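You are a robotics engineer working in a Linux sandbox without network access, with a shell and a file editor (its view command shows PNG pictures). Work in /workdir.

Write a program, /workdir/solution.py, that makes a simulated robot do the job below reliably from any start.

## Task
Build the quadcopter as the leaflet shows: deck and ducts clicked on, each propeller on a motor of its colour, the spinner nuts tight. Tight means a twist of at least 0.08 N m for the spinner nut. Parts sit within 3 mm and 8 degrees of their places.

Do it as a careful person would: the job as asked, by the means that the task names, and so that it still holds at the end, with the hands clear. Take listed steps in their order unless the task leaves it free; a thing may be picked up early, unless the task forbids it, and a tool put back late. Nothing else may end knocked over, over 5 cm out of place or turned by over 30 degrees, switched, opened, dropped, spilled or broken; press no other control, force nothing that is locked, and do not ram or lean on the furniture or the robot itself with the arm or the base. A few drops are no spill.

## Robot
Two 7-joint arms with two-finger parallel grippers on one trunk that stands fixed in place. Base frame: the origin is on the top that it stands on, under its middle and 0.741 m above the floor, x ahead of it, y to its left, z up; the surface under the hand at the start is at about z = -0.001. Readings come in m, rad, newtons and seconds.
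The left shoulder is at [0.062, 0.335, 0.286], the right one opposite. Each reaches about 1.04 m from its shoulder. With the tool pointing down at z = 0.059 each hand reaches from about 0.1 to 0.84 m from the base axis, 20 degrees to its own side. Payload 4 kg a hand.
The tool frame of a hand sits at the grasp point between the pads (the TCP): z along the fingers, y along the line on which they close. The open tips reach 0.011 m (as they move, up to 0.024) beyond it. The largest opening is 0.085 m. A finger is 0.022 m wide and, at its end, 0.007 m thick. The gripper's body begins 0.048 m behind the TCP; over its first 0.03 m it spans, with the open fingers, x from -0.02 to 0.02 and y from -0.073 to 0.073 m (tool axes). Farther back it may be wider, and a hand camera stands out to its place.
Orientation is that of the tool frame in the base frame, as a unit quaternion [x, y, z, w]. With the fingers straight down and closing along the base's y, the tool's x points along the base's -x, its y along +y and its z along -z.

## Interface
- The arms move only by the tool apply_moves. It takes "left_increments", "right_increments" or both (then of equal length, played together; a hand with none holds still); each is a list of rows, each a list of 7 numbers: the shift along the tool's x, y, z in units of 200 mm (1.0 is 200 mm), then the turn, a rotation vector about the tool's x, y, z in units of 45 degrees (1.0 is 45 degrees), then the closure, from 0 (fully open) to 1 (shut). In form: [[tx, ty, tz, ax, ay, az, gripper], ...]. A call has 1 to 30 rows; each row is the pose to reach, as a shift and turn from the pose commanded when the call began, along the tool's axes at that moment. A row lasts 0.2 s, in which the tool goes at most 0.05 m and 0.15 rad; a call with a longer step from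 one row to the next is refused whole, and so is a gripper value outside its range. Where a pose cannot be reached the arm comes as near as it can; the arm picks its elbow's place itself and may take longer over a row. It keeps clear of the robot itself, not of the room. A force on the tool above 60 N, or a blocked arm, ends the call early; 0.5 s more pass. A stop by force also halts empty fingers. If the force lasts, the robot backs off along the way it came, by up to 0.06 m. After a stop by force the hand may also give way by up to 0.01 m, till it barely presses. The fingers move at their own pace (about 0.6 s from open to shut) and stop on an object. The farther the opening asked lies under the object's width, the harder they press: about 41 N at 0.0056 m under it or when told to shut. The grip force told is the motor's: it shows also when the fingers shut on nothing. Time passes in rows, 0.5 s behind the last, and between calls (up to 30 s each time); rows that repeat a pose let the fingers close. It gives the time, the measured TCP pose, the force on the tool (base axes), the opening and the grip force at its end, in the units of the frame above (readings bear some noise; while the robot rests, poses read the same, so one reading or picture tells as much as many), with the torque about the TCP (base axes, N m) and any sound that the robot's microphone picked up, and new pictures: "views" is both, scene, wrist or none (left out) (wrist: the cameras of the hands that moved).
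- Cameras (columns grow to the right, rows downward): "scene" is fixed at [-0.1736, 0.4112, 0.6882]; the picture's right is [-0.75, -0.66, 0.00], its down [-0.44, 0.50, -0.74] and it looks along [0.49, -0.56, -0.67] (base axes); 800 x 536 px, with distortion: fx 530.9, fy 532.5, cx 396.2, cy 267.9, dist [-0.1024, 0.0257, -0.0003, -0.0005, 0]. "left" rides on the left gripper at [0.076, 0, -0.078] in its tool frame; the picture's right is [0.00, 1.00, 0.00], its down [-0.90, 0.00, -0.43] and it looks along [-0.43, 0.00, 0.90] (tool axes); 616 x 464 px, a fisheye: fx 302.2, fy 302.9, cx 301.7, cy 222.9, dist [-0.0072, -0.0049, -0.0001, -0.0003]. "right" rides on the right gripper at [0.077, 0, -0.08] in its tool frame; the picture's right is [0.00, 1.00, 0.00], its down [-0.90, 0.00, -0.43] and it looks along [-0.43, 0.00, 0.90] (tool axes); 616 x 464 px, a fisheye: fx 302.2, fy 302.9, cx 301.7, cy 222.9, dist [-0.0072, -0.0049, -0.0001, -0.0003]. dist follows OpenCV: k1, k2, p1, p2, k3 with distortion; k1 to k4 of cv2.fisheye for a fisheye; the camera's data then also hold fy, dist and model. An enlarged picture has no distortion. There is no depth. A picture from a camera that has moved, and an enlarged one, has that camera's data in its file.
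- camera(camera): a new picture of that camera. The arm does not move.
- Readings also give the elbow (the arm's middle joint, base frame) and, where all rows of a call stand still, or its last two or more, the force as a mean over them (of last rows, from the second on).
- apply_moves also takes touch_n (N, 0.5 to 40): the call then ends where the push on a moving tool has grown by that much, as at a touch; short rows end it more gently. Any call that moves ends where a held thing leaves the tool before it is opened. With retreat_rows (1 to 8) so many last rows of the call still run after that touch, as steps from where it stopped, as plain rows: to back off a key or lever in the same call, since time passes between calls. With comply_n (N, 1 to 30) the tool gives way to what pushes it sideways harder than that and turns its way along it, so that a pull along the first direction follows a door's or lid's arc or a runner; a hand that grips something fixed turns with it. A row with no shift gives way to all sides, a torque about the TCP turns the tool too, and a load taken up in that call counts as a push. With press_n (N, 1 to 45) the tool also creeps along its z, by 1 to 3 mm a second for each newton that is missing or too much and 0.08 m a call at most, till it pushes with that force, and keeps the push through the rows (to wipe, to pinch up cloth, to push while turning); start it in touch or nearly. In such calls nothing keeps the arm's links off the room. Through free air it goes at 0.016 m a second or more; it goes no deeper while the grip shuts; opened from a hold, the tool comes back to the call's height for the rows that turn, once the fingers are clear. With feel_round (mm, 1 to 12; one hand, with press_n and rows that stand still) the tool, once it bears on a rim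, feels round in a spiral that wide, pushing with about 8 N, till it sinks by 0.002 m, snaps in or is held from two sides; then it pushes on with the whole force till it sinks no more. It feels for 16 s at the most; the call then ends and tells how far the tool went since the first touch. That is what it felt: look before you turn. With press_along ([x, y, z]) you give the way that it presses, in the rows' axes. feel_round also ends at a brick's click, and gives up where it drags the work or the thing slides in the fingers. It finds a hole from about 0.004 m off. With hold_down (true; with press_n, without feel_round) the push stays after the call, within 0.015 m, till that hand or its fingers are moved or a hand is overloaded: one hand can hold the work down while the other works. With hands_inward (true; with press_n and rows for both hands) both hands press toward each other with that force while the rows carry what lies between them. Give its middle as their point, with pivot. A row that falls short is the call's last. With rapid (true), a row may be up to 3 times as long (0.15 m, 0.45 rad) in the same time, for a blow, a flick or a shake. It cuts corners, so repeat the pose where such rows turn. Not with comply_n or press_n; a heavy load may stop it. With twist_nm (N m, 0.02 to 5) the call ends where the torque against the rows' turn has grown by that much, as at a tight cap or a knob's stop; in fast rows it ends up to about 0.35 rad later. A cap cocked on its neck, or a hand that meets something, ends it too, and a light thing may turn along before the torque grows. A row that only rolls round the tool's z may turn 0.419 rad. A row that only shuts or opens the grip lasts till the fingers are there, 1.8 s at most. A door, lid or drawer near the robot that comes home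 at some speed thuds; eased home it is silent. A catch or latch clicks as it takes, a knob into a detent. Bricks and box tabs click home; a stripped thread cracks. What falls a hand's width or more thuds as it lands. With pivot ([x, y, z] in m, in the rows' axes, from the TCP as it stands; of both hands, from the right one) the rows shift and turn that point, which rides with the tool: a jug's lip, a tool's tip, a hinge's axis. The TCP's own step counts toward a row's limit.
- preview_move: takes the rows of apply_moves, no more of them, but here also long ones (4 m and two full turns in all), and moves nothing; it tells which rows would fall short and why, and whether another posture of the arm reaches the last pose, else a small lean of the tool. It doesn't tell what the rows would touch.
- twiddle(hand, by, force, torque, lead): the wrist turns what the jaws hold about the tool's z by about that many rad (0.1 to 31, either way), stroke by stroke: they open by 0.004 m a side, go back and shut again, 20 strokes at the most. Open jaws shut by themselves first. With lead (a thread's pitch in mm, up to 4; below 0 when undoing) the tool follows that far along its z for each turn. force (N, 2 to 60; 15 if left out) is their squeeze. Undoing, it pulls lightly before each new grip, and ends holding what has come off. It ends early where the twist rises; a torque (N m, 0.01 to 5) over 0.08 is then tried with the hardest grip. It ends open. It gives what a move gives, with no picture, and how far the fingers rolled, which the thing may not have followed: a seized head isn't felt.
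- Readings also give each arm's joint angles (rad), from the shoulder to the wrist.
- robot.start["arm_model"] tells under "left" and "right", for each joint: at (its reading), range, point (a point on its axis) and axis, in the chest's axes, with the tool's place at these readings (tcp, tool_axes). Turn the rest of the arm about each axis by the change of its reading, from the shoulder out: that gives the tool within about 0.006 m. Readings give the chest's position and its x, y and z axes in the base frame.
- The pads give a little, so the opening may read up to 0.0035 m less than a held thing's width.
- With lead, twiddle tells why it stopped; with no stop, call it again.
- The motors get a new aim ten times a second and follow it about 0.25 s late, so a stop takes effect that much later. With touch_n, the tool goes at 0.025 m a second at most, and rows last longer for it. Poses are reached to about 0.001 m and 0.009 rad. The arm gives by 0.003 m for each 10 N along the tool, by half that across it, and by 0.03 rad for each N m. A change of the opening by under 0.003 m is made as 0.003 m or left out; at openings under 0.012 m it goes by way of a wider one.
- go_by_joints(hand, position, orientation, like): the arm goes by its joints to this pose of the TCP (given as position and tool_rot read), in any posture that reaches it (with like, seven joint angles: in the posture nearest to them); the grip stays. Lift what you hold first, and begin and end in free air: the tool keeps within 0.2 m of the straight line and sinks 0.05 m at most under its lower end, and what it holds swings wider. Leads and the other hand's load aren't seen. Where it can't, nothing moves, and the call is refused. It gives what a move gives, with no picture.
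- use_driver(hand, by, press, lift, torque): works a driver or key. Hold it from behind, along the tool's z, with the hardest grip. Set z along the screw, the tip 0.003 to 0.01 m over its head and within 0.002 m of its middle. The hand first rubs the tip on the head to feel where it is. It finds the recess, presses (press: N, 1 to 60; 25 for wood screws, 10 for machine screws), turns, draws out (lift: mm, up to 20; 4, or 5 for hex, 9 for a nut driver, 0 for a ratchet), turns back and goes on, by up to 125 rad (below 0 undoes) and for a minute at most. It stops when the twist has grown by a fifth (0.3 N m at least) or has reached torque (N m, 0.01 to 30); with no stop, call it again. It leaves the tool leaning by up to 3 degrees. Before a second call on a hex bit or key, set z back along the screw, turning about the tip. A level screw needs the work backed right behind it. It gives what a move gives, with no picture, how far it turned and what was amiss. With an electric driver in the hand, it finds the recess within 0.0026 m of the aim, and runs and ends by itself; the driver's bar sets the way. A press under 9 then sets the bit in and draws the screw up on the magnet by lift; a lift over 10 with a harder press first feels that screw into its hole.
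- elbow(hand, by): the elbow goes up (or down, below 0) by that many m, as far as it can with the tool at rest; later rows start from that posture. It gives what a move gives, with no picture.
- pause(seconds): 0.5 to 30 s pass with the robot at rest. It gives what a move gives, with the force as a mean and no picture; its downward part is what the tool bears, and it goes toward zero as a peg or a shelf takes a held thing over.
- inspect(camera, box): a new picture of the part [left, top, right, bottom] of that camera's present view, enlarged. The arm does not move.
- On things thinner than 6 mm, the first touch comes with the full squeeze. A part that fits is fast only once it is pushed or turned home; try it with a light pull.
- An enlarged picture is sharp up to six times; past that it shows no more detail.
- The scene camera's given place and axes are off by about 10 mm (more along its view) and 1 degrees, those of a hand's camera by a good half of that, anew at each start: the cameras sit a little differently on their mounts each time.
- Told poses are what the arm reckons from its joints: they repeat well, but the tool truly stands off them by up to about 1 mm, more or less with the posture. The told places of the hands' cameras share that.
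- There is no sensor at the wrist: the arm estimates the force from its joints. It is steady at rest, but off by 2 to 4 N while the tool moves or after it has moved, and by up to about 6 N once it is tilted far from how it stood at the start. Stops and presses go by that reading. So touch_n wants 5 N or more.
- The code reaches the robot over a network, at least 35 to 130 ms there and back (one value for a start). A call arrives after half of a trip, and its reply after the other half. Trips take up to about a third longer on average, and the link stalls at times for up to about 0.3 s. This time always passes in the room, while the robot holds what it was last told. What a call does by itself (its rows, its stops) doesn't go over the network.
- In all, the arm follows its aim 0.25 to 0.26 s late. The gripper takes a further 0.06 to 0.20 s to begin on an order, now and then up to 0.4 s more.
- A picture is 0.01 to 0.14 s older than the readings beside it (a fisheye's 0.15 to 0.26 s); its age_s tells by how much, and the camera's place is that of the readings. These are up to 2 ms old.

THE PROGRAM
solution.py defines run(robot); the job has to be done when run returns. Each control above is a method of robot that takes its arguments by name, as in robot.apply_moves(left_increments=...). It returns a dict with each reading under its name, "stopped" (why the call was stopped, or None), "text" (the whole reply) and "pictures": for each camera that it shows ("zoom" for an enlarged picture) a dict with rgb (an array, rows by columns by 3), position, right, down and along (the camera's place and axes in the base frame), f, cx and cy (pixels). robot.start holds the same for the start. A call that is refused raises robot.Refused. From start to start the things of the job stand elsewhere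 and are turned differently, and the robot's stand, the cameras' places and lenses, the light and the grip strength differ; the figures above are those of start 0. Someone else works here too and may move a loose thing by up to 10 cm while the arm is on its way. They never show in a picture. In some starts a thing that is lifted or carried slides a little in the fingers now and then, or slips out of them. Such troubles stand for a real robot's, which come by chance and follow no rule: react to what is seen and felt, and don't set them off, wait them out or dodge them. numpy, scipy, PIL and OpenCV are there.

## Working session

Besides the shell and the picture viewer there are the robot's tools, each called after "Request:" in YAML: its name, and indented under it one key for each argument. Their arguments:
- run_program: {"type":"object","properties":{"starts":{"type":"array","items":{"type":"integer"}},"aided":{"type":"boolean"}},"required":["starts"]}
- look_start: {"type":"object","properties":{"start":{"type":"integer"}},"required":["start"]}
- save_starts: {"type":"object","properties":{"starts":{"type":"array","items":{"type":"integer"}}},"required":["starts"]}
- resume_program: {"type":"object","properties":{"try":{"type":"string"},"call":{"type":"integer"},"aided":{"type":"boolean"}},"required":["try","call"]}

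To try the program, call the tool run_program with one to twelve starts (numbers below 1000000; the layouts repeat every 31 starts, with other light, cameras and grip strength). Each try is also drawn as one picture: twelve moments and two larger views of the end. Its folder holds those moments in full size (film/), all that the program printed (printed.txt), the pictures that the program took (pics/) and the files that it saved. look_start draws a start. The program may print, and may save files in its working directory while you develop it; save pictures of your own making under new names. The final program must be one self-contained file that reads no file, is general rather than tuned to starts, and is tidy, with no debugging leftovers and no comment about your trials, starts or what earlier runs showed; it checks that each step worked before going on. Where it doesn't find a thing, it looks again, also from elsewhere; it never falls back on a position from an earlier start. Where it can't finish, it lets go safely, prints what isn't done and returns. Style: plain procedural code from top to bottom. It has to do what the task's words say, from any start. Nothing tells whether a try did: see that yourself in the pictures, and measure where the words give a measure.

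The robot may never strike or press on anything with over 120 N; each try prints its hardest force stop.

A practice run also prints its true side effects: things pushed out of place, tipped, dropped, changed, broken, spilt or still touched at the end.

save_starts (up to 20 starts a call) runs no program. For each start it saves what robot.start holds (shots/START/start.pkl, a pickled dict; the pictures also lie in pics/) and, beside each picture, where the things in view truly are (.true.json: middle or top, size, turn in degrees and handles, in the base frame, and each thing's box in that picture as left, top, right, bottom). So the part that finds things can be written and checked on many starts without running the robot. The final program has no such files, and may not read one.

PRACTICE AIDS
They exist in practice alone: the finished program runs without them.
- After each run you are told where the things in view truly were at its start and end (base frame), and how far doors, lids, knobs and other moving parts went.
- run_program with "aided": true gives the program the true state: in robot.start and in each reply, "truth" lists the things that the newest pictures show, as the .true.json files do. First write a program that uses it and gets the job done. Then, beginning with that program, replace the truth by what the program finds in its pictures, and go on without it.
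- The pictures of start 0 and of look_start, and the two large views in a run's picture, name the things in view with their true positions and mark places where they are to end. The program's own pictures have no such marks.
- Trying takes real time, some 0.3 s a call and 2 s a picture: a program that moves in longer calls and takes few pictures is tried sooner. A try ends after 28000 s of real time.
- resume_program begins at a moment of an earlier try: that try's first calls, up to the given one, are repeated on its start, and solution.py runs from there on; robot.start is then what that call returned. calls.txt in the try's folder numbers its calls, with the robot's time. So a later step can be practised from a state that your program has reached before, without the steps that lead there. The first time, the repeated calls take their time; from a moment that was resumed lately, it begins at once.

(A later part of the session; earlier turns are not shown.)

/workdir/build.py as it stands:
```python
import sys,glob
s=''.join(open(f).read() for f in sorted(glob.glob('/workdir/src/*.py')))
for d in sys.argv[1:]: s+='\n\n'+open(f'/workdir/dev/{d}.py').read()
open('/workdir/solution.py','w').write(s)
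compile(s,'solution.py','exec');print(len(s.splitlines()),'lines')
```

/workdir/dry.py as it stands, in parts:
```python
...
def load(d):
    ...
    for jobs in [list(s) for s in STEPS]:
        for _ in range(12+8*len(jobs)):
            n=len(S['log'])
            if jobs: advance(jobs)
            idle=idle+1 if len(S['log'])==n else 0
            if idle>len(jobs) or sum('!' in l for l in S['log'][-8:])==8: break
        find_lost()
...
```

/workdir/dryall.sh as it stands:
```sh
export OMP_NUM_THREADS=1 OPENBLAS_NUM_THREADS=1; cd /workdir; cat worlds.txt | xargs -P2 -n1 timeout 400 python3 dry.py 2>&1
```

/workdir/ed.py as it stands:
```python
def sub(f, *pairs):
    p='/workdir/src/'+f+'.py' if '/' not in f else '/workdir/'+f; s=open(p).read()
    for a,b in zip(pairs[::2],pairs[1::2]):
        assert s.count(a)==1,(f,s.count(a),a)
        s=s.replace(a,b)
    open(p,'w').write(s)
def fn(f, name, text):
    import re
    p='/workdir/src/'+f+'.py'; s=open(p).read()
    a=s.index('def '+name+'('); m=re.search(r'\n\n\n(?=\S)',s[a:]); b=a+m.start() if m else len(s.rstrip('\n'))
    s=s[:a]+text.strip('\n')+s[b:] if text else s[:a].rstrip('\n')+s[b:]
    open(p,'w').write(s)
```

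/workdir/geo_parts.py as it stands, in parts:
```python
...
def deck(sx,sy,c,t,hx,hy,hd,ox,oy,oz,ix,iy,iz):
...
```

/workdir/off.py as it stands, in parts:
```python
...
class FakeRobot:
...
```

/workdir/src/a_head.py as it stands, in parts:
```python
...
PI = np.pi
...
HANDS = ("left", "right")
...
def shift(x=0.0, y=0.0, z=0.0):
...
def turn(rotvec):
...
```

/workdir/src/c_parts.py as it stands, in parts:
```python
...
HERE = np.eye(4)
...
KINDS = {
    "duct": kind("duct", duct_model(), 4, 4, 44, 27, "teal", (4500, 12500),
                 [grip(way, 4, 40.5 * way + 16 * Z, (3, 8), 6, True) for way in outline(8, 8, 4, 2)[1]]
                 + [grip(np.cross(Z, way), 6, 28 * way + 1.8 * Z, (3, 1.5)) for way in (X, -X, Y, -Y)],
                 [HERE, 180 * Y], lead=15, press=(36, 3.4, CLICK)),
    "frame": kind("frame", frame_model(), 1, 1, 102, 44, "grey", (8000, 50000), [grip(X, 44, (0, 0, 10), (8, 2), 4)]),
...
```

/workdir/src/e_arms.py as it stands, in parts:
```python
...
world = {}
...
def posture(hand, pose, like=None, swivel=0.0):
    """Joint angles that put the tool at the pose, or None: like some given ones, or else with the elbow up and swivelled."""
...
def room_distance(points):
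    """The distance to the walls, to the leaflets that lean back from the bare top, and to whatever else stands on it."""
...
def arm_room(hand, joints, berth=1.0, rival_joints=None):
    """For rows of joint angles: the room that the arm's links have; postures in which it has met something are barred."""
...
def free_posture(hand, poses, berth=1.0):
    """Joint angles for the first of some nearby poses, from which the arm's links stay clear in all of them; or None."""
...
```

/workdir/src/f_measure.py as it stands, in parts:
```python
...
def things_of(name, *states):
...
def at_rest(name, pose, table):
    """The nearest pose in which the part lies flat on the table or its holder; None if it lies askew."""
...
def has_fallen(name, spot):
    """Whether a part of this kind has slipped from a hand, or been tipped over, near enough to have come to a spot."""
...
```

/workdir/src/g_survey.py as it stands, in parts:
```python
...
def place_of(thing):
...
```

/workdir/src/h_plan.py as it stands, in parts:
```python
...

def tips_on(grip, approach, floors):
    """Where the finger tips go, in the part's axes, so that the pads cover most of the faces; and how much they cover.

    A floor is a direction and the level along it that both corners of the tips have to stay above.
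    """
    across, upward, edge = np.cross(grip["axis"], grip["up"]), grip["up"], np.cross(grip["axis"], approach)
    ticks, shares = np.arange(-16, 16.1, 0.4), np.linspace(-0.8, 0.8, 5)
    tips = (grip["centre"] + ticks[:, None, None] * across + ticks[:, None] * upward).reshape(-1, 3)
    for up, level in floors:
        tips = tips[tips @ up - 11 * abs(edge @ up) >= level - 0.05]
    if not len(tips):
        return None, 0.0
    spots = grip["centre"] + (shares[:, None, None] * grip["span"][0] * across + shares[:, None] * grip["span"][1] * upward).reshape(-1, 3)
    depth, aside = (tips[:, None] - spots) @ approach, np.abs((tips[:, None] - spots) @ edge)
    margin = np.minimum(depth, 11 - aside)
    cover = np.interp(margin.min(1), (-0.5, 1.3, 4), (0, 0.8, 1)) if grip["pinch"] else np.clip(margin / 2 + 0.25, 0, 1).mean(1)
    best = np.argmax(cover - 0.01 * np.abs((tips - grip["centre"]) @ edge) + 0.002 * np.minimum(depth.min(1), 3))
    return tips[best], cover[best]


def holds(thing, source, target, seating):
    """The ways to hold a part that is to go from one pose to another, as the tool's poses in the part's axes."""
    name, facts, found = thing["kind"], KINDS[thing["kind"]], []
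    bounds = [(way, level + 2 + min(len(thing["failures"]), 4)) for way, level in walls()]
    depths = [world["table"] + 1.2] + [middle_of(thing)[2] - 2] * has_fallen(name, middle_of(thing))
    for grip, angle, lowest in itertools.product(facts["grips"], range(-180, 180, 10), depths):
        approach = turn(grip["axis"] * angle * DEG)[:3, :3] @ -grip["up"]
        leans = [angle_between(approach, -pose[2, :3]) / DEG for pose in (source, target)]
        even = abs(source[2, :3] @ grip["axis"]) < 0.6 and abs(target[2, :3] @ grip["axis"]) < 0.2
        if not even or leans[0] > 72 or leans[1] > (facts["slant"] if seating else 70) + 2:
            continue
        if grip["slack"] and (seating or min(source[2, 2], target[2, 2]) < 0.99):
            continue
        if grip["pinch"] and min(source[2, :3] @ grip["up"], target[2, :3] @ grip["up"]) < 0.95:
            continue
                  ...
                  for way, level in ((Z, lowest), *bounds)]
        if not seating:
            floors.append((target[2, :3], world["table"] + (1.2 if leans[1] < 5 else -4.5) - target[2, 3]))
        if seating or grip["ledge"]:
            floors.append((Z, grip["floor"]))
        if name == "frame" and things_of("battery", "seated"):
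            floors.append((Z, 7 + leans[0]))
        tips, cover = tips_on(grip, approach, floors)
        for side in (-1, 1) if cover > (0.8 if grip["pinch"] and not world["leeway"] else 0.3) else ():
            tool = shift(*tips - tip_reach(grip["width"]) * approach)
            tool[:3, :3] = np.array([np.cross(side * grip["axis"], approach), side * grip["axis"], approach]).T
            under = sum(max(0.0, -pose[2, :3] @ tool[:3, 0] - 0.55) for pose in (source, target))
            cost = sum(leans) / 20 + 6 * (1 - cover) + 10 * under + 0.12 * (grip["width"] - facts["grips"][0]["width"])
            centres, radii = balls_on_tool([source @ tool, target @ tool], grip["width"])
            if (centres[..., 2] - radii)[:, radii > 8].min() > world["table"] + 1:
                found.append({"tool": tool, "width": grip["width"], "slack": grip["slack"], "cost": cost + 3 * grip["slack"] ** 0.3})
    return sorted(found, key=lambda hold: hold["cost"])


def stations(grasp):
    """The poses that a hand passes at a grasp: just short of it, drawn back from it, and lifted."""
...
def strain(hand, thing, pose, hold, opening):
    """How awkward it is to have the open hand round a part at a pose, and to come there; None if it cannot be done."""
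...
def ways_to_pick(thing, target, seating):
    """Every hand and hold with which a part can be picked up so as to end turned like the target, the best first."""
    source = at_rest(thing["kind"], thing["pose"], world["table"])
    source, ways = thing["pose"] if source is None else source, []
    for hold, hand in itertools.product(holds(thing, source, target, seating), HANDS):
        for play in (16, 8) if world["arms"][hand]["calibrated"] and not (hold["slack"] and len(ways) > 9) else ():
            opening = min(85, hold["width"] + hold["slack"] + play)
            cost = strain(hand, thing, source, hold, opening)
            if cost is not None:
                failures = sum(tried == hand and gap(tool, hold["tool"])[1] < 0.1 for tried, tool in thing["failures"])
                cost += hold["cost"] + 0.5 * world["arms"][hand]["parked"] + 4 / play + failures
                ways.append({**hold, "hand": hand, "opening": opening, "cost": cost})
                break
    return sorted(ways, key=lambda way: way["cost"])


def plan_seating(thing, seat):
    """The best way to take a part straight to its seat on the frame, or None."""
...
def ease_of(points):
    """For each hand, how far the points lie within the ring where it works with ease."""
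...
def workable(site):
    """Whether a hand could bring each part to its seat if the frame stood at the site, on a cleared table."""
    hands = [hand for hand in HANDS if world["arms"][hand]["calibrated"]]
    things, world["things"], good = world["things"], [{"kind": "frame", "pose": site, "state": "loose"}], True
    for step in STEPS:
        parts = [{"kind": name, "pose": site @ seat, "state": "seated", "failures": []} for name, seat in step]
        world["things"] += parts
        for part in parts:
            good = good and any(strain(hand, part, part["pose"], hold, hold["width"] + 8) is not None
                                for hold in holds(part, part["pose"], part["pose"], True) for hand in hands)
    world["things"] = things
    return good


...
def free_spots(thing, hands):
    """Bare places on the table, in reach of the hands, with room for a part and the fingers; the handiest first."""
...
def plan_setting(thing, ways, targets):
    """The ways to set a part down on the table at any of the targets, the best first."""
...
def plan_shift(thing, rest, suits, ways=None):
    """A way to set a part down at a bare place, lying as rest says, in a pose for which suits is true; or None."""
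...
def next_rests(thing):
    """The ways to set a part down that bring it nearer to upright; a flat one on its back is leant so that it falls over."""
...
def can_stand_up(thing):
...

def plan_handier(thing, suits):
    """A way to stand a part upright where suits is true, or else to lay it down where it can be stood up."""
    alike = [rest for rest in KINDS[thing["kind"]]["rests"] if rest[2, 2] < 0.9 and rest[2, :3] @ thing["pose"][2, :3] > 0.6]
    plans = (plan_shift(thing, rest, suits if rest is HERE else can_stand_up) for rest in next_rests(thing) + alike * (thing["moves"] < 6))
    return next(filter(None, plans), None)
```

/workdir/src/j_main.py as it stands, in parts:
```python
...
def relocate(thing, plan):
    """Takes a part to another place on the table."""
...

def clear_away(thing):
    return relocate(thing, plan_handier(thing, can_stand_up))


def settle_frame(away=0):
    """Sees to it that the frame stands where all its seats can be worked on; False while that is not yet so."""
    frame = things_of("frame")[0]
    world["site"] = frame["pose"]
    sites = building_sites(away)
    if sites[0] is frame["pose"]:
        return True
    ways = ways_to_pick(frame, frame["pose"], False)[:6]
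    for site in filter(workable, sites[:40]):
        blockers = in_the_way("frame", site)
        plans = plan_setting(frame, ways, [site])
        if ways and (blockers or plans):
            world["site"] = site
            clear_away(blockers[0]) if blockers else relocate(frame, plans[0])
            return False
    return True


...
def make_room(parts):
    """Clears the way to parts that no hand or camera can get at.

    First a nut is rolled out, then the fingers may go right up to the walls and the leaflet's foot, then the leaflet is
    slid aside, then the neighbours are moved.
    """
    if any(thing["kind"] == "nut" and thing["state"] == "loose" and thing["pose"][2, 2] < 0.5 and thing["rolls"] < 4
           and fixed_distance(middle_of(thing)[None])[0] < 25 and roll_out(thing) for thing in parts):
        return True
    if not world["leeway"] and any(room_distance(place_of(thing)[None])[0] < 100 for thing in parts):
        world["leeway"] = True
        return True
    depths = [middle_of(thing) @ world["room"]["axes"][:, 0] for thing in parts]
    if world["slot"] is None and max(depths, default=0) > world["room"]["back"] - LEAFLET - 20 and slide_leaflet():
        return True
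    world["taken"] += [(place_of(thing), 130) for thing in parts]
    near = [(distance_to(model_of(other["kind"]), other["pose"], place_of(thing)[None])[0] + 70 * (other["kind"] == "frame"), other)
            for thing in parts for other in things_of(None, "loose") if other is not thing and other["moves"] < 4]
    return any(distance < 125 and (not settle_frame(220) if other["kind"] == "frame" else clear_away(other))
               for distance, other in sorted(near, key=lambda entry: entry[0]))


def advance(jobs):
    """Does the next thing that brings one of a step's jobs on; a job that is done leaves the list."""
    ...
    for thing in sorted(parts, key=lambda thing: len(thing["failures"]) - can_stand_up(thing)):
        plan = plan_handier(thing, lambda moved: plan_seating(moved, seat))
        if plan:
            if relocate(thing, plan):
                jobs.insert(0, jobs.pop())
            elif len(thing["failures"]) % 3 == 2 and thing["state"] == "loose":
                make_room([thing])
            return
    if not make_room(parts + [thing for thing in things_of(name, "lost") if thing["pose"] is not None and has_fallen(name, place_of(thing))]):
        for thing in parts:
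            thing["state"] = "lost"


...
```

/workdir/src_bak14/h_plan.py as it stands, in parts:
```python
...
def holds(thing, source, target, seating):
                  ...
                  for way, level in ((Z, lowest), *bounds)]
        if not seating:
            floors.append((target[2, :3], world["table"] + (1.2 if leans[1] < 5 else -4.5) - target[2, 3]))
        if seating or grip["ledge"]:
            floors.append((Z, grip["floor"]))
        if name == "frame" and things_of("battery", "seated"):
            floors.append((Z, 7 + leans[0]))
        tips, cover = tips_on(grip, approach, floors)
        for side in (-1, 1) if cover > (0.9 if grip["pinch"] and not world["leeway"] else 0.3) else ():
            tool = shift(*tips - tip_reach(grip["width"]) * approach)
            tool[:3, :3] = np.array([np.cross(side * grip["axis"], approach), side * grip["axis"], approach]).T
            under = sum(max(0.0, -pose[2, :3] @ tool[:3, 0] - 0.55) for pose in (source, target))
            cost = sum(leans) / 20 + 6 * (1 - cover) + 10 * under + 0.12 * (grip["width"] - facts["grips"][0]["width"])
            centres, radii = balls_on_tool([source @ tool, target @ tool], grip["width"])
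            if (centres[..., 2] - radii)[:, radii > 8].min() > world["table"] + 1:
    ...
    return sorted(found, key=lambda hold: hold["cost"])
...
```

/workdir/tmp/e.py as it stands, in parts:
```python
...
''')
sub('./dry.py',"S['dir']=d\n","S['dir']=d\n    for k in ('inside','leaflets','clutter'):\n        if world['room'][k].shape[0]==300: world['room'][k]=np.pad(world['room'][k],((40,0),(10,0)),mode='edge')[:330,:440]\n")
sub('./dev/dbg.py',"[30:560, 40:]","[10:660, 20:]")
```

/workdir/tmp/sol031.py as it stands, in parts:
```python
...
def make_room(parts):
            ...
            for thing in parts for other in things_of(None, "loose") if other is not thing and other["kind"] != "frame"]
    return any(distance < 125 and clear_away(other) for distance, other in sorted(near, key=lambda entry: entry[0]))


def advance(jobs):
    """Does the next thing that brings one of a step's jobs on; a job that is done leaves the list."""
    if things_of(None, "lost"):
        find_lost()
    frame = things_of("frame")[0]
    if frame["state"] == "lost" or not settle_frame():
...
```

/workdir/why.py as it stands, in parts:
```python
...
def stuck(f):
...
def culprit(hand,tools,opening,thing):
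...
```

```bash
cd /workdir && python3 - <<'E'
exec(open('ed.py').read())
sub('h_plan','''def tips_on(grip, approach, floors):''','''def tips_on(grip, approach, floors, offset):''',
'''    A floor is a direction and the level along it that both corners of the tips have to stay above.
''','''    A floor is a direction and the level along it that both corners of the tips have to stay above. Offset is how far
    to the side of the faces' middle the pads should be.
''',
'''0.01 * np.abs((tips - grip["centre"]) @ edge) +''','''0.01 * np.abs((tips - grip["centre"]) @ edge - offset) +''',
'''    for grip, angle, lowest in itertools.product(facts["grips"], range(-180, 180, 10), depths):
''','''    offsets = (0, -5, 5) if world["leeway"] and room_distance(source[None, :3, 3])[0] < 100 else (0,)
    for grip, angle, lowest, offset in itertools.product(facts["grips"], range(-180, 180, 10), depths, offsets):
''','''tips_on(grip, approach, floors)
''','''tips_on(grip, approach, floors, offset)
''',
'''0.12 * (grip["width"] - facts["grips"][0]["width"])
''','''0.12 * (grip["width"] - facts["grips"][0]["width"]) + abs(offset)
''',
'''    source, ways = thing["pose"] if source is None else source, []
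''','''    source, ways = thing["pose"] if source is None else source, []
    plays = (8,) if world["leeway"] or thing["failures"] else (16, 8)
''','''for play in (16, 8) if world''','''for play in plays if world''',
'''hold, hold["width"] + 8) is not None
''','''hold, hold["width"] + 12) is not None
''')
fn('h_plan','plan_handier','''
def plan_handier(thing, suits):
    """A way to stand a part upright where suits is true; or else to stand it anywhere, or lay it where it can be stood up."""
    alike = [rest for rest in KINDS[thing["kind"]]["rests"] if rest[2, 2] < 0.9 and rest[2, :3] @ thing["pose"][2, :3] > 0.6]
    aims = [(rest, suits if rest is HERE else can_stand_up) for rest in next_rests(thing)]
    aims += [(rest, can_stand_up) for rest in (HERE, *alike) if alike and thing["moves"] < 6]
    return next(filter(None, (plan_shift(thing, *aim) for aim in aims)), None)
''')
E
python3 build.py dbg; export OMP_NUM_THREADS=1 OPENBLAS_NUM_THREADS=1; (timeout 500 python3 dry.py runs/044_start79 -v > tmp/d79.txt &) ; timeout 500 python3 dry.py runs/020_start11 -v > tmp/d11.txt; timeout 300 python3 tmp/s.py runs/044_start79 runs/043_start69 runs/044_start125; grep -v "^mount [^n]" tmp/d79.txt | cut -c1-230; grep -v "^mount [^n]" tmp/d11.txt | cut -c1-230 | tail -5
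```

```text
2545 lines
runs/044_start79 max 0
   6 20 0 ok 0/0 0.0s []
   0 6 2 ok 2/2 1.3s []
   -6 0 6 ok 5/6 1.1s [('duct', [-5, -4, 19, 10])]
   -12 -6 10 ok 7/10 1.1s [('duct', [-8, 2, 38, -2]), ('nut', [-11, 16, 3, -3]), ('duct', [-5, -5, 28, -10])]
   -24 -12 93 ok 9/10 1.1s [('duct', [-22, -23, 36, 13])]
runs/043_start69 max 4
   6 20 0 ok 0/0 0.0s []
   0 6 7 ok 7/7 1.2s []
   -6 0 21 ok 10/10 1.2s []
   -12 -6 33 ok 10/10 1.1s []
   -24 -12 198 ok 9/10 1.1s [('nut', [-21, 25, 54, -2])]
runs/044_start125 max 72
   6 20 156 ok 10/10 1.2s []
   0 6 90 ok 10/10 1.2s []
   -6 0 94 ok 10/10 1.1s []
   -12 -6 91 ok 10/10 1.1s []
   -24 -12 220 ok 10/10 1.1s []
relocate duct left [ 353.94 -320.33   -4.65] yaw 50.6 tilt 0.0 -> [ 488.   -128.     -4.32] yaw 110.6 tilt 0.0 hold [-10.48  39.12  30.65] yaw -165.0 tilt 180.0 True
relocate frame right [ 237.45 -495.31   -4.42] yaw -104.2 tilt 0.1 -> [ 300.   -280.     -4.32] yaw -171.7 tilt 0.0 hold [ 0.    5.62 26.14] yaw 90.0 tilt 160.0 True
relocate nut right [  87.58 -447.91    3.49] yaw 113.8 tilt 90.0 -> [ 456.   -128.     -4.32] yaw 83.8 tilt 0.0 hold [-15.14  -0.    22.58] yaw -180.0 tilt 150.0 True
mount nut left [ 456.   -128.     -4.67] yaw 83.8 tilt 0.0 -> [68. 50. 36.] yaw -30.0 tilt 0.0 hold [ 0.    0.   27.88] yaw -120.0 tilt 180.0 True
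relocate nut right [ 353.75 -752.51    3.46] yaw 157.7 tilt 90.0 -> [ 456.   -128.     -4.32] yaw 67.7 tilt 0.0 hold [-15.14  -0.    22.58] yaw -180.0 tilt 150.0 True
mount nut right [ 456.   -128.     -4.67] yaw 67.7 tilt 0.0 -> [-68.  50.  36.] yaw -30.0 tilt 0.0 hold [ 0.   -0.   27.88] yaw -30.0 tilt 180.0 True
relocate nut right [ 386.05 -801.29    3.48] yaw 12.4 tilt 90.0 -> [ 498.56 -126.28    3.83] yaw -170.8 tilt 90.0 hold [-20.04  -5.94  11.1 ] yaw -69.7 tilt 93.4 True
relocate nut left [ 498.56 -126.28    3.48] yaw -170.8 tilt 90.0 -> [ 488.   -128.     -4.32] yaw 39.2 tilt 0.0 hold [-15.14  -0.    22.58] yaw -180.0 tilt 150.0 True
mount nut left [ 488.   -128.     -3.98] yaw 39.2 tilt 0.0 -> [-68. -50.  36.] yaw 150.0 tilt 0.0 hold [ 0.   -0.   27.88] yaw -90.0 tilt 180.0 True
relocate nut right [ 513.16 -727.33    3.49] yaw 6.1 tilt 90.0 -> [ 369.49 -551.51    3.83] yaw -52.5 tilt 90.0 hold [-18.28  -0.     6.  ] yaw 0.0 tilt 90.0 True
relocate nut right [ 369.49 -551.51    3.48] yaw -52.5 tilt 90.0 -> [ 376.   -560.     -4.32] yaw 37.5 tilt 0.0 hold [-20.18  -0.    17.54] yaw 0.0 tilt 120.0 True
relocate nut right [ 376.   -560.     -4.67] yaw 37.5 tilt 0.0 -> [504.   -96.    -4.32] yaw 97.5 tilt 0.0 hold [ 0.   -0.   25.88] yaw -60.0 tilt 180.0 True
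mount nut left [504.   -96.    -4.67] yaw 97.5 tilt 0.0 -> [ 68. -50.  36.] yaw -90.0 tilt 0.0 hold [ 0.    0.   27.88] yaw -150.0 tilt 180.0 True
_start79   MISSING [('deck', [[102.0, -772.0]])] cpu 147 robot 1582 wall 3 r:duct.l r:fram.r came.r boar.r batt.r duct.l duct.l duct.l duct.l oran.r gree.r oran.r gree.r r:nut.r nut.l r:nut.r nut.r r:nut.r r:nut.l nut.l s:SLIDE r:
mount nut right [360.   -80.    -4.48] yaw -160.5 tilt 0.0 -> [-68.  50.  36.] yaw 150.0 tilt 0.0 hold [ 0.    0.   27.88] yaw -150.0 tilt 180.0 True
relocate nut right [ 490.68 -613.86    4.08] yaw 8.8 tilt 90.0 -> [ 431.72 -102.78    3.88] yaw 39.3 tilt 90.0 hold [-18.28  -0.     6.  ] yaw 0.0 tilt 90.0 True
relocate nut right [ 431.72 -102.78    4.08] yaw 39.3 tilt 90.0 -> [440.   -96.    -4.28] yaw -20.7 tilt 0.0 hold [-20.18  -0.    17.54] yaw 0.0 tilt 120.0 True
mount nut right [440.   -96.    -4.08] yaw -20.7 tilt 0.0 -> [-68. -50.  36.] yaw 0.0 tilt 0.0 hold [ 0.    0.   27.88] yaw 60.0 tilt 180.0 True
_start11   MISSING [('nut', [[523.0, -680.0]])] cpu 93 robot 1423 wall 2 r:fram.l came.r r:boar.r boar.r r:deck.r deck.r batt.l duct.l duct.r duct.r duct.l oran.r gree.r oran.r gree.r r:nut.r r:nut.l nut.r r:nut.r r:nut.l nut.r r:
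```

```bash
cd /workdir && export OMP_NUM_THREADS=1 OPENBLAS_NUM_THREADS=1; cat > tmp/s5.py <<'E'
import sys; D=sys.argv[1:]; sys.argv=sys.argv[:1]
__name__='x'
exec(open('/workdir/why.py').read())
jobs=stuck('11_nut'); nut=things_of('nut','loose')[0]; world['leeway']=True
src=at_rest('nut',nut['pose'],world['table'])
for h in holds(nut,src,shift(0,0,world['table'])@KINDS['nut']['rests'][0],False):
    g=src@h['tool']
    c=culprit('right',[stations(g)[0]@shift(0,0,-b) for b in range(0,45,3)]+stations(g),h['width']+8,nut)
    if float(c.split()[1])>-1.5:
        P=[posture('right',stations(g)[0],swivel=s) for s in (0,.4,-.4,.8,-.8,1.2,-1.2)]
        print('%.1f'%h['width'],'cost %.1f'%h['cost'],ps(g),c,free_posture('right',stations(g)) is not None,[None if p is None else round(arm_room('right',p)[0]) for p in P])
jobs=stuck('79_deck'); deck=things_of('deck','loose')[0]; world['leeway']=False; world['taken']=[]
W=ways_to_pick(deck,shift(0,0,world['table']),False); print([(w['hand'],w['width'],round(w['slack']),ps(deck['pose']@w['tool'])) for w in W])
for s in free_spots(deck,{'right'}):
    T=[shift(*s)@turn(Z*k*PI/6) for k in range(12)]; P=plan_setting(deck,W[:4],T); out=[]
    for p in P[:4]:
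        b,deck['pose']=deck['pose'],p['target']; out.append(({w['hand'] for w in ways_to_pick(deck,HERE,True)},plan_seating(deck,jobs[0][1]) is not None)); deck['pose']=b
    print(s,len(P),out)
fr=things_of('frame')[0]; pl=fr['pose']@jobs[0][1]
print([(hand,h['width'],ps(pl@h['tool']),strain(hand,deck,pl,h,h['width']+8)) for h in holds(deck,pl,pl,True) for hand in HANDS])
E
timeout 500 python3 tmp/s5.py
```

```text
22.6 cost 3.6 [ 534.53 -674.44   23.77] yaw 79.0 tilt 160.0 room -1.4 [-41.   0. -93.  20.] True [19, 12, 25, 8, -14, 7, -68]
23.5 cost 3.7 [ 536.19 -673.65   23.78] yaw 59.0 tilt 160.0 room 0.2 [-41.   0. -93.  20.] False [-11, -13, -7, -13, -9, -11, -55]
23.3 cost 6.9 [ 530.36 -673.38   23.87] yaw 109.0 tilt 160.0 room -0.1 [-41.   0. -93.  20.] True [40, 43, 42, None, -27, 51, -90]
22.6 cost 8.6 [ 534.53 -674.44   23.77] yaw 79.0 tilt 160.0 room -1.4 [-41.   0. -93.  20.] True [19, 12, 25, 8, -14, 7, -68]
22.6 cost 8.6 [ 534.53 -674.44   23.77] yaw 79.0 tilt 160.0 room -1.4 [-41.   0. -93.  20.] True [19, 12, 25, 8, -14, 7, -68]
23.5 cost 8.7 [ 536.19 -673.65   23.78] yaw 59.0 tilt 160.0 room 0.2 [-41.   0. -93.  20.] False [-11, -13, -7, -13, -9, -11, -55]
23.5 cost 8.7 [ 536.19 -673.65   23.78] yaw 59.0 tilt 160.0 room 0.2 [-41.   0. -93.  20.] False [-11, -13, -7, -13, -9, -11, -55]
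23.3 cost 11.9 [ 530.36 -673.38   23.87] yaw 109.0 tilt 160.0 room -0.1 [-41.   0. -93.  20.] True [40, 43, 42, None, -27, 51, -90]
23.3 cost 11.9 [ 530.36 -673.38   23.87] yaw 109.0 tilt 160.0 room -0.1 [-41.   0. -93.  20.] True [40, 43, 42, None, -27, 51, -90]
[('right', 37.2, 0, '[ 107.78 -769.49   24.89] yaw 24.5 tilt 160.0'), ('right', 37.2, 0, '[ 107.78 -769.49   24.89] yaw -155.5 tilt 160.0'), ('right', 59.2, 0, '[ 101.29 -770.51   20.16] yaw 114.5 tilt 170.0'), ('right', 37.2, 0, '[ 110.03 -768.47   24.78] yaw 24.5 tilt 150.0'), ('right', 37.2, 0, '[ 110.03 -768.47   24.78] yaw -155.5 tilt 150.0'), ('right', 37.2, 25, '[ 102.02 -772.12   22.29] yaw 54.5 tilt 180.0'), ('right', 37.2, 0, '[ 111.59 -767.76   24.06] yaw -155.5 tilt 140.0'), ('right', 59.2, 0, '[  99.93 -767.54   21.29] yaw 114.5 tilt 160.0'), ('right', 59.2, 0, '[  99.16 -765.85   21.46] yaw -65.5 tilt 150.0'), ('right', 59.2, 0, '[  99.93 -767.54   21.29] yaw -65.5 tilt 160.0'), ('right', 37.2, 0, '[ 112.   -767.57   22.4 ] yaw -155.5 tilt 130.0'), ('right', 37.2, 0, '[ 111.59 -767.76   24.06] yaw 24.5 tilt 140.0'), ('right', 37.2, 0, '[ 111.2  -767.93   20.29] yaw -155.5 tilt 120.0'), ('right', 59.2, 0, '[  99.16 -765.85   21.46] yaw 114.5 tilt 150.0'), ('right', 37.2, 0, '[ 112.   -767.57   22.4 ] yaw 24.5 tilt 130.0')]
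[ 152.   -736.     -4.32] 26 [({'right'}, False), ({'right'}, False), ({'right'}, False), ({'right'}, False)]
[ 328.   -528.     -4.32] 38 [({'right'}, False), ({'right'}, False), ({'right'}, False), ({'right'}, False)]
[ 152.   -624.     -4.32] 31 [({'right'}, False), ({'right'}, False), ({'right'}, False), ({'right'}, False)]
[ 264.   -528.     -4.32] 32 [({'right'}, False), ({'right'}, False), ({'right'}, False), ({'right'}, False)]
[ 328.   -464.     -4.32] 32 [({'right'}, False), ({'right'}, False), ({'right'}, False), ({'right'}, False)]
[  -8.   -752.     -4.32] 27 [({'right'}, False), ({'right'}, False), ({'right'}, False), ({'right'}, False)]
[ 104.   -768.     -4.32] 17 [({'right'}, False), ({'right'}, False), ({'right'}, False), ({'right'}, False)]
[ 184.   -688.     -4.32] 35 [({'right'}, False), ({'right'}, False), ({'right'}, False), ({'right'}, False)]
[ 200.   -768.     -4.32] 18 [({'right'}, False), ({'right'}, False), ({'right'}, False), ({'right'}, False)]
[  -8.   -608.     -4.32] 30 [({'right'}, False), ({'right'}, False), ({'right'}, False), ({'right'}, False)]
[  8.   176.    -4.32] 13 [({'right'}, False), ({'right'}, False), ({'right'}, False), ({'right'}, False)]
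[ 456.   -768.     -4.32] 9 [(set(), False), (set(), False), (set(), False), ({'right'}, False)]
[568.   -64.    -4.32] 7 [(set(), False), (set(), False), (set(), False), (set(), False)]
[ 216.   -576.     -4.32] 30 [({'right'}, False), ({'right'}, False), ({'right'}, False), ({'right'}, False)]
[ 40.   128.    -4.32] 5 [(set(), False), (set(), False), ({'right'}, False), (set(), False)]
[ 568.   -192.     -4.32] 7 [(set(), False), ({'right'}, False), (set(), False), ({'right'}, False)]
[('left', 37.2, '[ 300.58 -283.96   60.43] yaw 98.3 tilt 180.0', np.float64(1.8908165375643013)), ('right', 37.2, '[ 300.58 -283.96   60.43] yaw 98.3 tilt 180.0', None), ('left', 37.2, '[ 300.58 -283.96   60.43] yaw -81.7 tilt 180.0', np.float64(0.23108906084148464)), ('right', 37.2, '[ 300.58 -283.96   60.43] yaw -81.7 tilt 180.0', None), ('left', 59.2, '[ 300.58 -283.96   56.6 ] yaw -171.7 tilt 180.0', np.float64(0.7021398064557045)), ('right', 59.2, '[ 300.58 -283.96   56.6 ] yaw -171.7 tilt 180.0', None), ('left', 59.2, '[ 300.58 -283.96   56.6 ] yaw 8.3 tilt 180.0', np.float64(0.5559692678780156)), ('right', 59.2, '[ 300.58 -283.96   56.6 ] yaw 8.3 tilt 180.0', None)]
```

```bash
cd /workdir && python3 - <<'E'
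exec(open('ed.py').read())
sub('h_plan','(-0.5, 1.3, 4), (0, 0.8, 1)','(-0.5, 1.3, 5.5), (0, 0.9, 1)','(0.8 if grip["pinch"]','(0.9 if grip["pinch"]')
sub('j_main','''def clear_away(thing):
    return relocate(thing, plan_handier(thing, can_stand_up))


''','','''clear_away(blockers[0]) if blockers else relocate(frame, plans[0])
            return False
    return True
''','''relocate(blockers[0], plan_handier(blockers[0], can_stand_up)) if blockers else relocate(frame, plans[0])
            return False
    return True


def clear_away(thing):
    """Takes a part, or the frame with all that is on it, well away from where it is."""
    if thing["kind"] == "frame":
        return not settle_frame(220)
    place = place_of(thing)
    return relocate(thing, plan_handier(thing, lambda moved: np.linalg.norm(place_of(moved) - place) > 60 and can_stand_up(moved)))
''','''    return any(distance < 125 and (not settle_frame(220) if other["kind"] == "frame" else clear_away(other))
               for distance, other in sorted(near, key=lambda entry: entry[0]))
''','''    return any(distance < 125 and clear_away(other) for distance, other in sorted(near, key=lambda entry: entry[0]))


def clear_middle():
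    """Frees a place that both hands reach, where a part can be handed over."""
    others = [thing for thing in things_of(None, "loose") if thing["moves"] < 4 and ease_of(place_of(thing)[None]).min() > -40]
    return any(map(clear_away, sorted(others, key=lambda thing: (thing["kind"] == "frame", -ease_of(place_of(thing)[None]).min()))))
''','''    if not make_room(parts + [thing for thing in things_of(name, "lost") if thing["pose"] is not None and has_fallen(name, place_of(thing))]):
''','''    fallen = [thing for thing in things_of(name, "lost") if thing["pose"] is not None and has_fallen(name, place_of(thing))]
    if not (make_room(parts + fallen) or any(map(can_stand_up, parts)) and clear_middle()):
''')
E
grep -n "clear_away" dev/*.py dry.py | head; python3 build.py dbg; export OMP_NUM_THREADS=1 OPENBLAS_NUM_THREADS=1; (timeout 550 python3 dry.py runs/020_start11 -v > tmp/d11.txt &) ; timeout 550 python3 dry.py runs/044_start79 -v > tmp/d79.txt; grep -v "nut " tmp/d79.txt | cut -c1-230;  tail -1 tmp/d79.txt; grep -v "^mount [^n]" tmp/d11.txt | cut -c1-230 | tail -5
```

```text
dev/dbg.py:51:for _n in 'calibrate take_hold lift set_down insert plan_seating plan_shift sight_load let_go travel adopt press_home tighten check_seat survey find look_round fit_part clear_away steady_frame'.split():
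2555 lines
relocate duct left [ 353.94 -320.33   -4.65] yaw 50.6 tilt 0.0 -> [ 488.   -128.     -4.32] yaw 110.6 tilt 0.0 hold [-10.48  39.12  30.65] yaw -165.0 tilt 180.0 True
relocate frame right [ 237.45 -495.31   -4.42] yaw -104.2 tilt 0.1 -> [ 300.   -280.     -4.32] yaw -171.7 tilt 0.0 hold [ 0.    5.62 26.14] yaw 90.0 tilt 160.0 True
mount camera right [  87.15 -552.81   -4.73] yaw 96.3 tilt 0.0 -> [  0.  -51.3  12.3] yaw 0.0 tilt 0.0 hold [-2.99 -5.7  36.77] yaw 180.0 tilt 170.0 True
mount board right [ 126.06 -636.46   -4.72] yaw 75.8 tilt 0.0 -> [ 0.   4.  16.2] yaw 0.0 tilt 0.0 hold [-2.65  0.   31.1 ] yaw 180.0 tilt 170.0 True
mount battery right [  50.47 -681.89   -4.7 ] yaw 89.5 tilt 0.0 -> [ 0.   4.  40.6] yaw 180.0 tilt 0.0 hold [ 0.   -0.   38.54] yaw 90.0 tilt 180.0 True
mount duct left [ 172.24 -289.09   -4.74] yaw 4.2 tilt 0.0 -> [68. 50. 12.] yaw -90.0 tilt 0.0 hold [39.12 10.48 30.65] yaw -75.0 tilt 180.0 True
mount duct left [ 194.58 -167.35   -4.74] yaw 1.5 tilt 0.0 -> [ 68. -50.  12.] yaw 180.0 tilt 0.0 hold [39.12 10.48 30.65] yaw -75.0 tilt 180.0 True
mount duct left [ 488.   -128.     -3.98] yaw 110.6 tilt 0.0 -> [-68.  50.  12.] yaw 180.0 tilt 0.0 hold [-10.48  39.12  30.65] yaw -165.0 tilt 180.0 True
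mount duct left [  58.4  -160.48   -4.84] yaw 81.1 tilt 0.1 -> [-68. -50.  12.] yaw -90.0 tilt 0.0 hold [10.48 39.12 30.65] yaw 165.0 tilt 180.0 True
mount orange right [ 387.47 -674.98   11.43] yaw 88.2 tilt 0.0 -> [68.  50.  27.6] yaw 90.0 tilt 0.0 hold [ 3.96  0.   28.31] yaw 0.0 tilt 150.0 True
mount green right [ 303.33 -672.37   11.43] yaw 88.1 tilt 0.0 -> [-68.   50.   27.6] yaw 90.0 tilt 0.0 hold [ 0.    0.   26.03] yaw 180.0 tilt 180.0 True
mount orange right [ 261.09 -670.82   11.45] yaw 88.1 tilt 0.0 -> [-68.  -50.   27.6] yaw -90.0 tilt 0.0 hold [ 0.    0.   26.03] yaw 180.0 tilt 180.0 True
mount green right [ 345.43 -673.83   11.43] yaw 88.1 tilt 0.0 -> [ 68.  -50.   27.6] yaw -90.0 tilt 0.0 hold [ 3.96  0.   28.31] yaw 180.0 tilt 150.0 True
_start79   MISSING [('deck', [[102.0, -772.0]])] cpu 139 robot 1587 wall 3 r:duct.l r:fram.r came.r boar.r batt.r duct.l duct.l duct.l duct.l oran.r gree.r oran.r gree.r r:nut.r nut.l r:nut.r nut.r r:nut.r r:nut.l nut.l s:SLIDE r:nut.r lee:16 r:nut.r lee:16 r:nut.r lee:16 nut.l nut moves 7
mount nut right [440.   -96.    -4.08] yaw -20.7 tilt 0.0 -> [-68. -50.  36.] yaw 0.0 tilt 0.0 hold [ 0.    0.   27.88] yaw 60.0 tilt 180.0 True
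relocate nut right [ 523.33 -680.2     4.07] yaw -1.4 tilt 90.0 -> [ 446.65 -117.19    3.88] yaw 29.0 tilt 90.0 hold [-19.88   9.13  12.76] yaw 68.8 tilt 96.7 True
relocate nut left [ 446.65 -117.19    4.08] yaw 29.0 tilt 90.0 -> [ 456.   -112.     -4.28] yaw -31.0 tilt 0.0 hold [-19.31  -0.    19.87] yaw 0.0 tilt 130.0 True
mount nut left [ 456.   -112.     -4.48] yaw -31.0 tilt 0.0 -> [ 68. -50.  36.] yaw 150.0 tilt 0.0 hold [ 0.   -0.   27.88] yaw -30.0 tilt 180.0 True
_start11   ok  cpu 96 robot 1682 wall 2 r:fram.l came.r r:boar.r boar.r r:deck.r deck.r batt.l duct.l duct.r duct.r duct.l oran.r gree.r oran.r gree.r r:nut.r r:nut.l nut.r r:nut.r r:nut.l nut.r r:nut.r r:nut.r nut.r s:SLIDE r:nut
```

```bash
cd /workdir && export OMP_NUM_THREADS=1 OPENBLAS_NUM_THREADS=1; cat > tmp/s5.py <<'E'
import sys; D=sys.argv[1:]; sys.argv=sys.argv[:1]
__name__='x'
exec(open('/workdir/why.py').read())
V=True
jobs=stuck('79_deck'); deck=things_of('deck','loose')[0]; print(world['leeway'],world['taken'])
for n in 'make_room clear_middle clear_away can_stand_up'.split():
    def w(n,f=globals()[n]):
        def g(*a):
            r=f(*a); print(n,[x['kind'] for x in a if isinstance(x,dict)],r); return r
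        return g
    globals()[n]=w(n)
for k in range(4):
    if jobs: print('advance',deck['state']); advance(jobs)
E
timeout 500 python3 tmp/s5.py; cat off.py | head -20
```

```text
True []
advance loose
can_stand_up ['deck'] True
can_stand_up ['battery'] True
relocate battery right [  50.47 -681.89   -4.7 ] yaw 89.5 tilt 0.0 -> [ 376.   -544.     -4.32] yaw -120.5 tilt 0.0 hold [ 0.   -0.   26.94] yaw 90.0 tilt 180.0 True
clear_away ['battery'] True
make_room [] True
advance loose
can_stand_up ['deck'] True
make_room [] False
can_stand_up ['deck'] True
can_stand_up ['duct'] True
relocate duct right [ 488.   -128.     -3.98] yaw 110.6 tilt 0.0 -> [552.   -64.    -4.32] yaw 80.6 tilt 0.0 hold [-39.12  10.48  30.65] yaw -105.0 tilt 180.0 True
clear_away ['duct'] True
clear_middle [] True
advance loose
can_stand_up ['deck'] True
relocate deck right [ 102.02 -772.11   -4.72] yaw 114.5 tilt 0.0 -> [ 488.   -160.     -4.32] yaw 114.5 tilt 0.0 hold [ 0.   -2.43 28.65] yaw -90.0 tilt 170.0 True
advance loose
mount deck left [ 488.   -160.     -4.67] yaw 114.5 tilt 0.0 -> [ 0.   4.  38.1] yaw 180.0 tilt 0.0 hold [ 0. -0. 27.] yaw -90.0 tilt 180.0 True
import pickle,glob,json,sys,time
exec(''.join(open(f).read() for f in sorted(glob.glob('/workdir/src/*.py'))))
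class FakeRobot:
    class Refused(Exception):pass
    def __init__(s,n): s.start=pickle.load(open(f'/workdir/shots/{n}/start.pkl','rb'))
NAMES = {'orange propeller': 'orange', 'small camera': 'camera', 'quadcopter frame': 'frame', 'spinner nut': 'nut', 'flight battery': 'battery',
          'flight board': 'board', 'propeller duct': 'duct', 'battery deck': 'deck', 'green propeller': 'green'}
np.set_printoptions(suppress=True, precision=2, linewidth=170)
def truth_pose(t):
    k = NAMES[t['name']]; c = 1000 * np.array(t['centre']); foot = 1000 * t['foot_top_z'][0]
    p = shift(c[0], c[1], foot) @ turn(Z * t['yaw'] * DEG)
    if k == 'nut' and t['tilt'] > 45: p = p @ KINDS['nut']['rests'][0]
    if k == 'camera': p = p @ shift(0, 5.5, 0)
    return k, p
def truth(n):
    out={}
    for f in glob.glob(f'/workdir/shots/{n}/pics/*.true.json'):
        for t in json.load(open(f))['things']: out[(t['name'],tuple(t['centre']))]=t
    return list(out.values())
def ps(p): return f"{p[:3,3]} yaw {yaw_of(p)/DEG:.1f} tilt {np.degrees(np.arccos(np.clip(p[2,2],-1,1))):.1f}"
```

```bash
cd /workdir && python3 - <<'E'
exec(open('ed.py').read())
sub('./dry.py','''        for _ in range(12+8*len(jobs)):''','''        idle=-1
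        for _ in range(12+8*len(jobs)):''','if idle>len(jobs) or','if idle>len(jobs)+1 or')
E
cp worlds.txt worlds_old.txt; ls -d runs/044_* runs/043_* runs/042_* runs/036_start{22,23,24,26,27} > worlds.txt; wc -l worlds.txt; sed -i 's/timeout 400/timeout 900/' dryall.sh; (bash dryall.sh > tmp/dryall.txt &)
```

```text
41 worlds.txt
```

Request:
save_starts:
  starts: [1009,1040,1071,1102,1133,1164,1195,1226,1257,1288,1011,1042,1073,1104,1135,1166,1197,1228,1259,1290]

```text
shots/1009: start.pkl, pics/000_scene.true.json, pics/000_right.true.json, pics/000_left.true.json
shots/1040: start.pkl, pics/000_scene.true.json, pics/000_right.true.json, pics/000_left.true.json
shots/1071: start.pkl, pics/000_scene.true.json, pics/000_right.true.json, pics/000_left.true.json
shots/1102: start.pkl, pics/000_scene.true.json, pics/000_right.true.json, pics/000_left.true.json
shots/1133: start.pkl, pics/000_scene.true.json, pics/000_right.true.json, pics/000_left.true.json
shots/1164: start.pkl, pics/000_scene.true.json, pics/000_right.true.json, pics/000_left.true.json
shots/1195: start.pkl, pics/000_scene.true.json, pics/000_right.true.json, pics/000_left.true.json
shots/1226: start.pkl, pics/000_scene.true.json, pics/000_right.true.json, pics/000_left.true.json
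shots/1257: start.pkl, pics/000_scene.true.json, pics/000_right.true.json, pics/000_left.true.json
shots/1288: start.pkl, pics/000_scene.true.json, pics/000_right.true.json, pics/000_left.true.json
shots/1011: start.pkl, pics/000_scene.true.json, pics/000_right.true.json, pics/000_left.true.json
shots/1042: start.pkl, pics/000_scene.true.json, pics/000_right.true.json, pics/000_left.true.json
shots/1073: start.pkl, pics/000_scene.true.json, pics/000_right.true.json, pics/000_left.true.json
shots/1104: start.pkl, pics/000_scene.true.json, pics/000_right.true.json, pics/000_left.true.json
shots/1135: start.pkl, pics/000_scene.true.json, pics/000_right.true.json, pics/000_left.true.json
shots/1166: start.pkl, pics/000_scene.true.json, pics/000_right.true.json, pics/000_left.true.json
shots/1197: start.pkl, pics/000_scene.true.json, pics/000_right.true.json, pics/000_left.true.json
shots/1228: start.pkl, pics/000_scene.true.json, pics/000_right.true.json, pics/000_left.true.json
shots/1259: start.pkl, pics/000_scene.true.json, pics/000_right.true.json, pics/000_left.true.json
shots/1290: start.pkl, pics/000_scene.true.json, pics/000_right.true.json, pics/000_left.true.json
```

```bash
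cd /workdir && cat > tmp/var.py <<'E'
import glob,json,collections,sys
T=collections.defaultdict(lambda:collections.defaultdict(list))
for d in glob.glob('shots/*'):
    n=int(d[6:]); P=None
    for f in glob.glob(d+'/pics/*.true.json'):
        for t in json.load(open(f))['things']:
            if t['name']=='quadcopter frame': P=(round(t['centre'][0]*100),round(t['centre'][1]*100),round(t['yaw']))
    T[n%31][P].append(n)
for l in sorted(T): print(l,{k:sorted(v) for k,v in T[l].items()})
E
python3 tmp/var.py; du -sh shots; df -h . | tail -1
```

```text
0 {(28, -14, 176): [0]}
1 {(31, -17, -101): [1]}
2 {(32, -7, -86): [2]}
3 {(38, -5, -69): [3]}
4 {(42, -36, -86): [4]}
5 {(32, -30, -97): [5]}
6 {(23, -19, 40): [6]}
7 {(27, -51, -97): [7]}
8 {(39, 1, -75): [8]}
9 {(36, -21, 8): [9]}
10 {(36, -11, -78): [10]}
11 {(37, -32, -133): [11]}
12 {(40, -22, -98): [12]}
13 {(41, -6, -81): [13]}
14 {(40, 0, -93): [14]}
15 {(38, 2, -92): [15]}
16 {(24, -21, 166): [16]}
17 {(24, -49, -104): [1009, 1133, 1195], (29, -54, -104): [1040, 1071, 1102, 1226, 1288], (34, -39, -104): [17, 1164, 1257]}
18 {(41, -8, 27): [18]}
19 {(30, -19, 14): [19, 1011, 1042, 1073, 1104, 1166, 1197, 1259, 1290], (33, -29, 14): [1135, 1228]}
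20 {(33, -19, 173): [20]}
21 {(38, -12, -123): [21]}
22 {(38, -11, 8): [22]}
23 {(34, -21, 43): [23]}
24 {(29, -9, 179): [24]}
25 {(17, -55, -114): [25]}
26 {(19, -14, 96): [26]}
27 {(29, -11, -162): [27]}
28 {(37, -5, -71): [28]}
29 {(31, -26, -88): [29]}
30 {(36, -12, -82): [30]}
219M	shots
/dev/vda        252G   20G   62G  24% /
```

Request:
save_starts:
  starts: [1014,1015,1016,1017,1018,1019,1020,1021,1022,1045,1046,1047,1048,1049,1050,1051,1052,1053,1076,1077]

```text
shots/1014: start.pkl, pics/000_scene.true.json, pics/000_right.true.json, pics/000_left.true.json
shots/1015: start.pkl, pics/000_scene.true.json, pics/000_right.true.json, pics/000_left.true.json
shots/1016: start.pkl, pics/000_scene.true.json, pics/000_right.true.json, pics/000_left.true.json
shots/1017: start.pkl, pics/000_scene.true.json, pics/000_right.true.json, pics/000_left.true.json
shots/1018: start.pkl, pics/000_scene.true.json, pics/000_right.true.json, pics/000_left.true.json
shots/1019: start.pkl, pics/000_scene.true.json, pics/000_right.true.json, pics/000_left.true.json
shots/1020: start.pkl, pics/000_scene.true.json, pics/000_right.true.json, pics/000_left.true.json
shots/1021: start.pkl, pics/000_scene.true.json, pics/000_right.true.json, pics/000_left.true.json
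shots/1022: start.pkl, pics/000_scene.true.json, pics/000_right.true.json, pics/000_left.true.json
shots/1045: start.pkl, pics/000_scene.true.json, pics/000_right.true.json, pics/000_left.true.json
shots/1046: start.pkl, pics/000_scene.true.json, pics/000_right.true.json, pics/000_left.true.json
shots/1047: start.pkl, pics/000_scene.true.json, pics/000_right.true.json, pics/000_left.true.json
shots/1048: start.pkl, pics/000_scene.true.json, pics/000_right.true.json, pics/000_left.true.json
shots/1049: start.pkl, pics/000_scene.true.json, pics/000_right.true.json, pics/000_left.true.json
shots/1050: start.pkl, pics/000_scene.true.json, pics/000_right.true.json, pics/000_left.true.json
shots/1051: start.pkl, pics/000_scene.true.json, pics/000_right.true.json, pics/000_left.true.json
shots/1052: start.pkl, pics/000_scene.true.json, pics/000_right.true.json, pics/000_left.true.json
shots/1053: start.pkl, pics/000_scene.true.json, pics/000_right.true.json, pics/000_left.true.json
shots/1076: start.pkl, pics/000_scene.true.json, pics/000_right.true.json, pics/000_left.true.json
shots/1077: start.pkl, pics/000_scene.true.json, pics/000_right.true.json, pics/000_left.true.json
```

Request:
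save_starts:
  starts: [1078,1079,1080,1081,1082,1083,1084,1085,1086,1087,1088,1089,1090,1091,1092,1093,1094,1095,1096,1097]

```text
shots/1078: start.pkl, pics/000_scene.true.json, pics/000_right.true.json, pics/000_left.true.json
shots/1079: start.pkl, pics/000_scene.true.json, pics/000_right.true.json, pics/000_left.true.json
shots/1080: start.pkl, pics/000_scene.true.json, pics/000_right.true.json, pics/000_left.true.json
shots/1081: start.pkl, pics/000_scene.true.json, pics/000_right.true.json, pics/000_left.true.json
shots/1082: start.pkl, pics/000_scene.true.json, pics/000_right.true.json, pics/000_left.true.json
shots/1083: start.pkl, pics/000_scene.true.json, pics/000_right.true.json, pics/000_left.true.json
shots/1084: start.pkl, pics/000_scene.true.json, pics/000_right.true.json, pics/000_left.true.json
shots/1085: start.pkl, pics/000_scene.true.json, pics/000_right.true.json, pics/000_left.true.json
shots/1086: start.pkl, pics/000_scene.true.json, pics/000_right.true.json, pics/000_left.true.json
shots/1087: start.pkl, pics/000_scene.true.json, pics/000_right.true.json, pics/000_left.true.json
shots/1088: start.pkl, pics/000_scene.true.json, pics/000_right.true.json, pics/000_left.true.json
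shots/1089: start.pkl, pics/000_scene.true.json, pics/000_right.true.json, pics/000_left.true.json
shots/1090: start.pkl, pics/000_scene.true.json, pics/000_right.true.json, pics/000_left.true.json
shots/1091: start.pkl, pics/000_scene.true.json, pics/000_right.true.json, pics/000_left.true.json
shots/1092: start.pkl, pics/000_scene.true.json, pics/000_right.true.json, pics/000_left.true.json
shots/1093: start.pkl, pics/000_scene.true.json, pics/000_right.true.json, pics/000_left.true.json
shots/1094: start.pkl, pics/000_scene.true.json, pics/000_right.true.json, pics/000_left.true.json
shots/1095: start.pkl, pics/000_scene.true.json, pics/000_right.true.json, pics/000_left.true.json
shots/1096: start.pkl, pics/000_scene.true.json, pics/000_right.true.json, pics/000_left.true.json
shots/1097: start.pkl, pics/000_scene.true.json, pics/000_right.true.json, pics/000_left.true.json
```

Request:
save_starts:
  starts: [1098,1099,1100,1101,1103,1105,1106,1107,1108,1109,1110,1111,1112,1113,1114,1115,1116,1119,1120,1123]

```text
shots/1098: start.pkl, pics/000_scene.true.json, pics/000_right.true.json, pics/000_left.true.json
shots/1099: start.pkl, pics/000_scene.true.json, pics/000_right.true.json, pics/000_left.true.json
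shots/1100: start.pkl, pics/000_scene.true.json, pics/000_right.true.json, pics/000_left.true.json
shots/1101: start.pkl, pics/000_scene.true.json, pics/000_right.true.json, pics/000_left.true.json
shots/1103: start.pkl, pics/000_scene.true.json, pics/000_right.true.json, pics/000_left.true.json
shots/1105: start.pkl, pics/000_scene.true.json, pics/000_right.true.json, pics/000_left.true.json
shots/1106: start.pkl, pics/000_scene.true.json, pics/000_right.true.json, pics/000_left.true.json
shots/1107: start.pkl, pics/000_scene.true.json, pics/000_right.true.json, pics/000_left.true.json
shots/1108: start.pkl, pics/000_scene.true.json, pics/000_right.true.json, pics/000_left.true.json
shots/1109: start.pkl, pics/000_scene.true.json, pics/000_right.true.json, pics/000_left.true.json
shots/1110: start.pkl, pics/000_scene.true.json, pics/000_right.true.json, pics/000_left.true.json
shots/1111: start.pkl, pics/000_scene.true.json, pics/000_right.true.json, pics/000_left.true.json
shots/1112: start.pkl, pics/000_scene.true.json, pics/000_right.true.json, pics/000_left.true.json
shots/1113: start.pkl, pics/000_scene.true.json, pics/000_right.true.json, pics/000_left.true.json
shots/1114: start.pkl, pics/000_scene.true.json, pics/000_right.true.json, pics/000_left.true.json
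shots/1115: start.pkl, pics/000_scene.true.json, pics/000_right.true.json, pics/000_left.true.json
shots/1116: start.pkl, pics/000_scene.true.json, pics/000_right.true.json, pics/000_left.true.json
shots/1119: start.pkl, pics/000_scene.true.json, pics/000_right.true.json, pics/000_left.true.json
shots/1120: start.pkl, pics/000_scene.true.json, pics/000_right.true.json, pics/000_left.true.json
shots/1123: start.pkl, pics/000_scene.true.json, pics/000_right.true.json, pics/000_left.true.json
```

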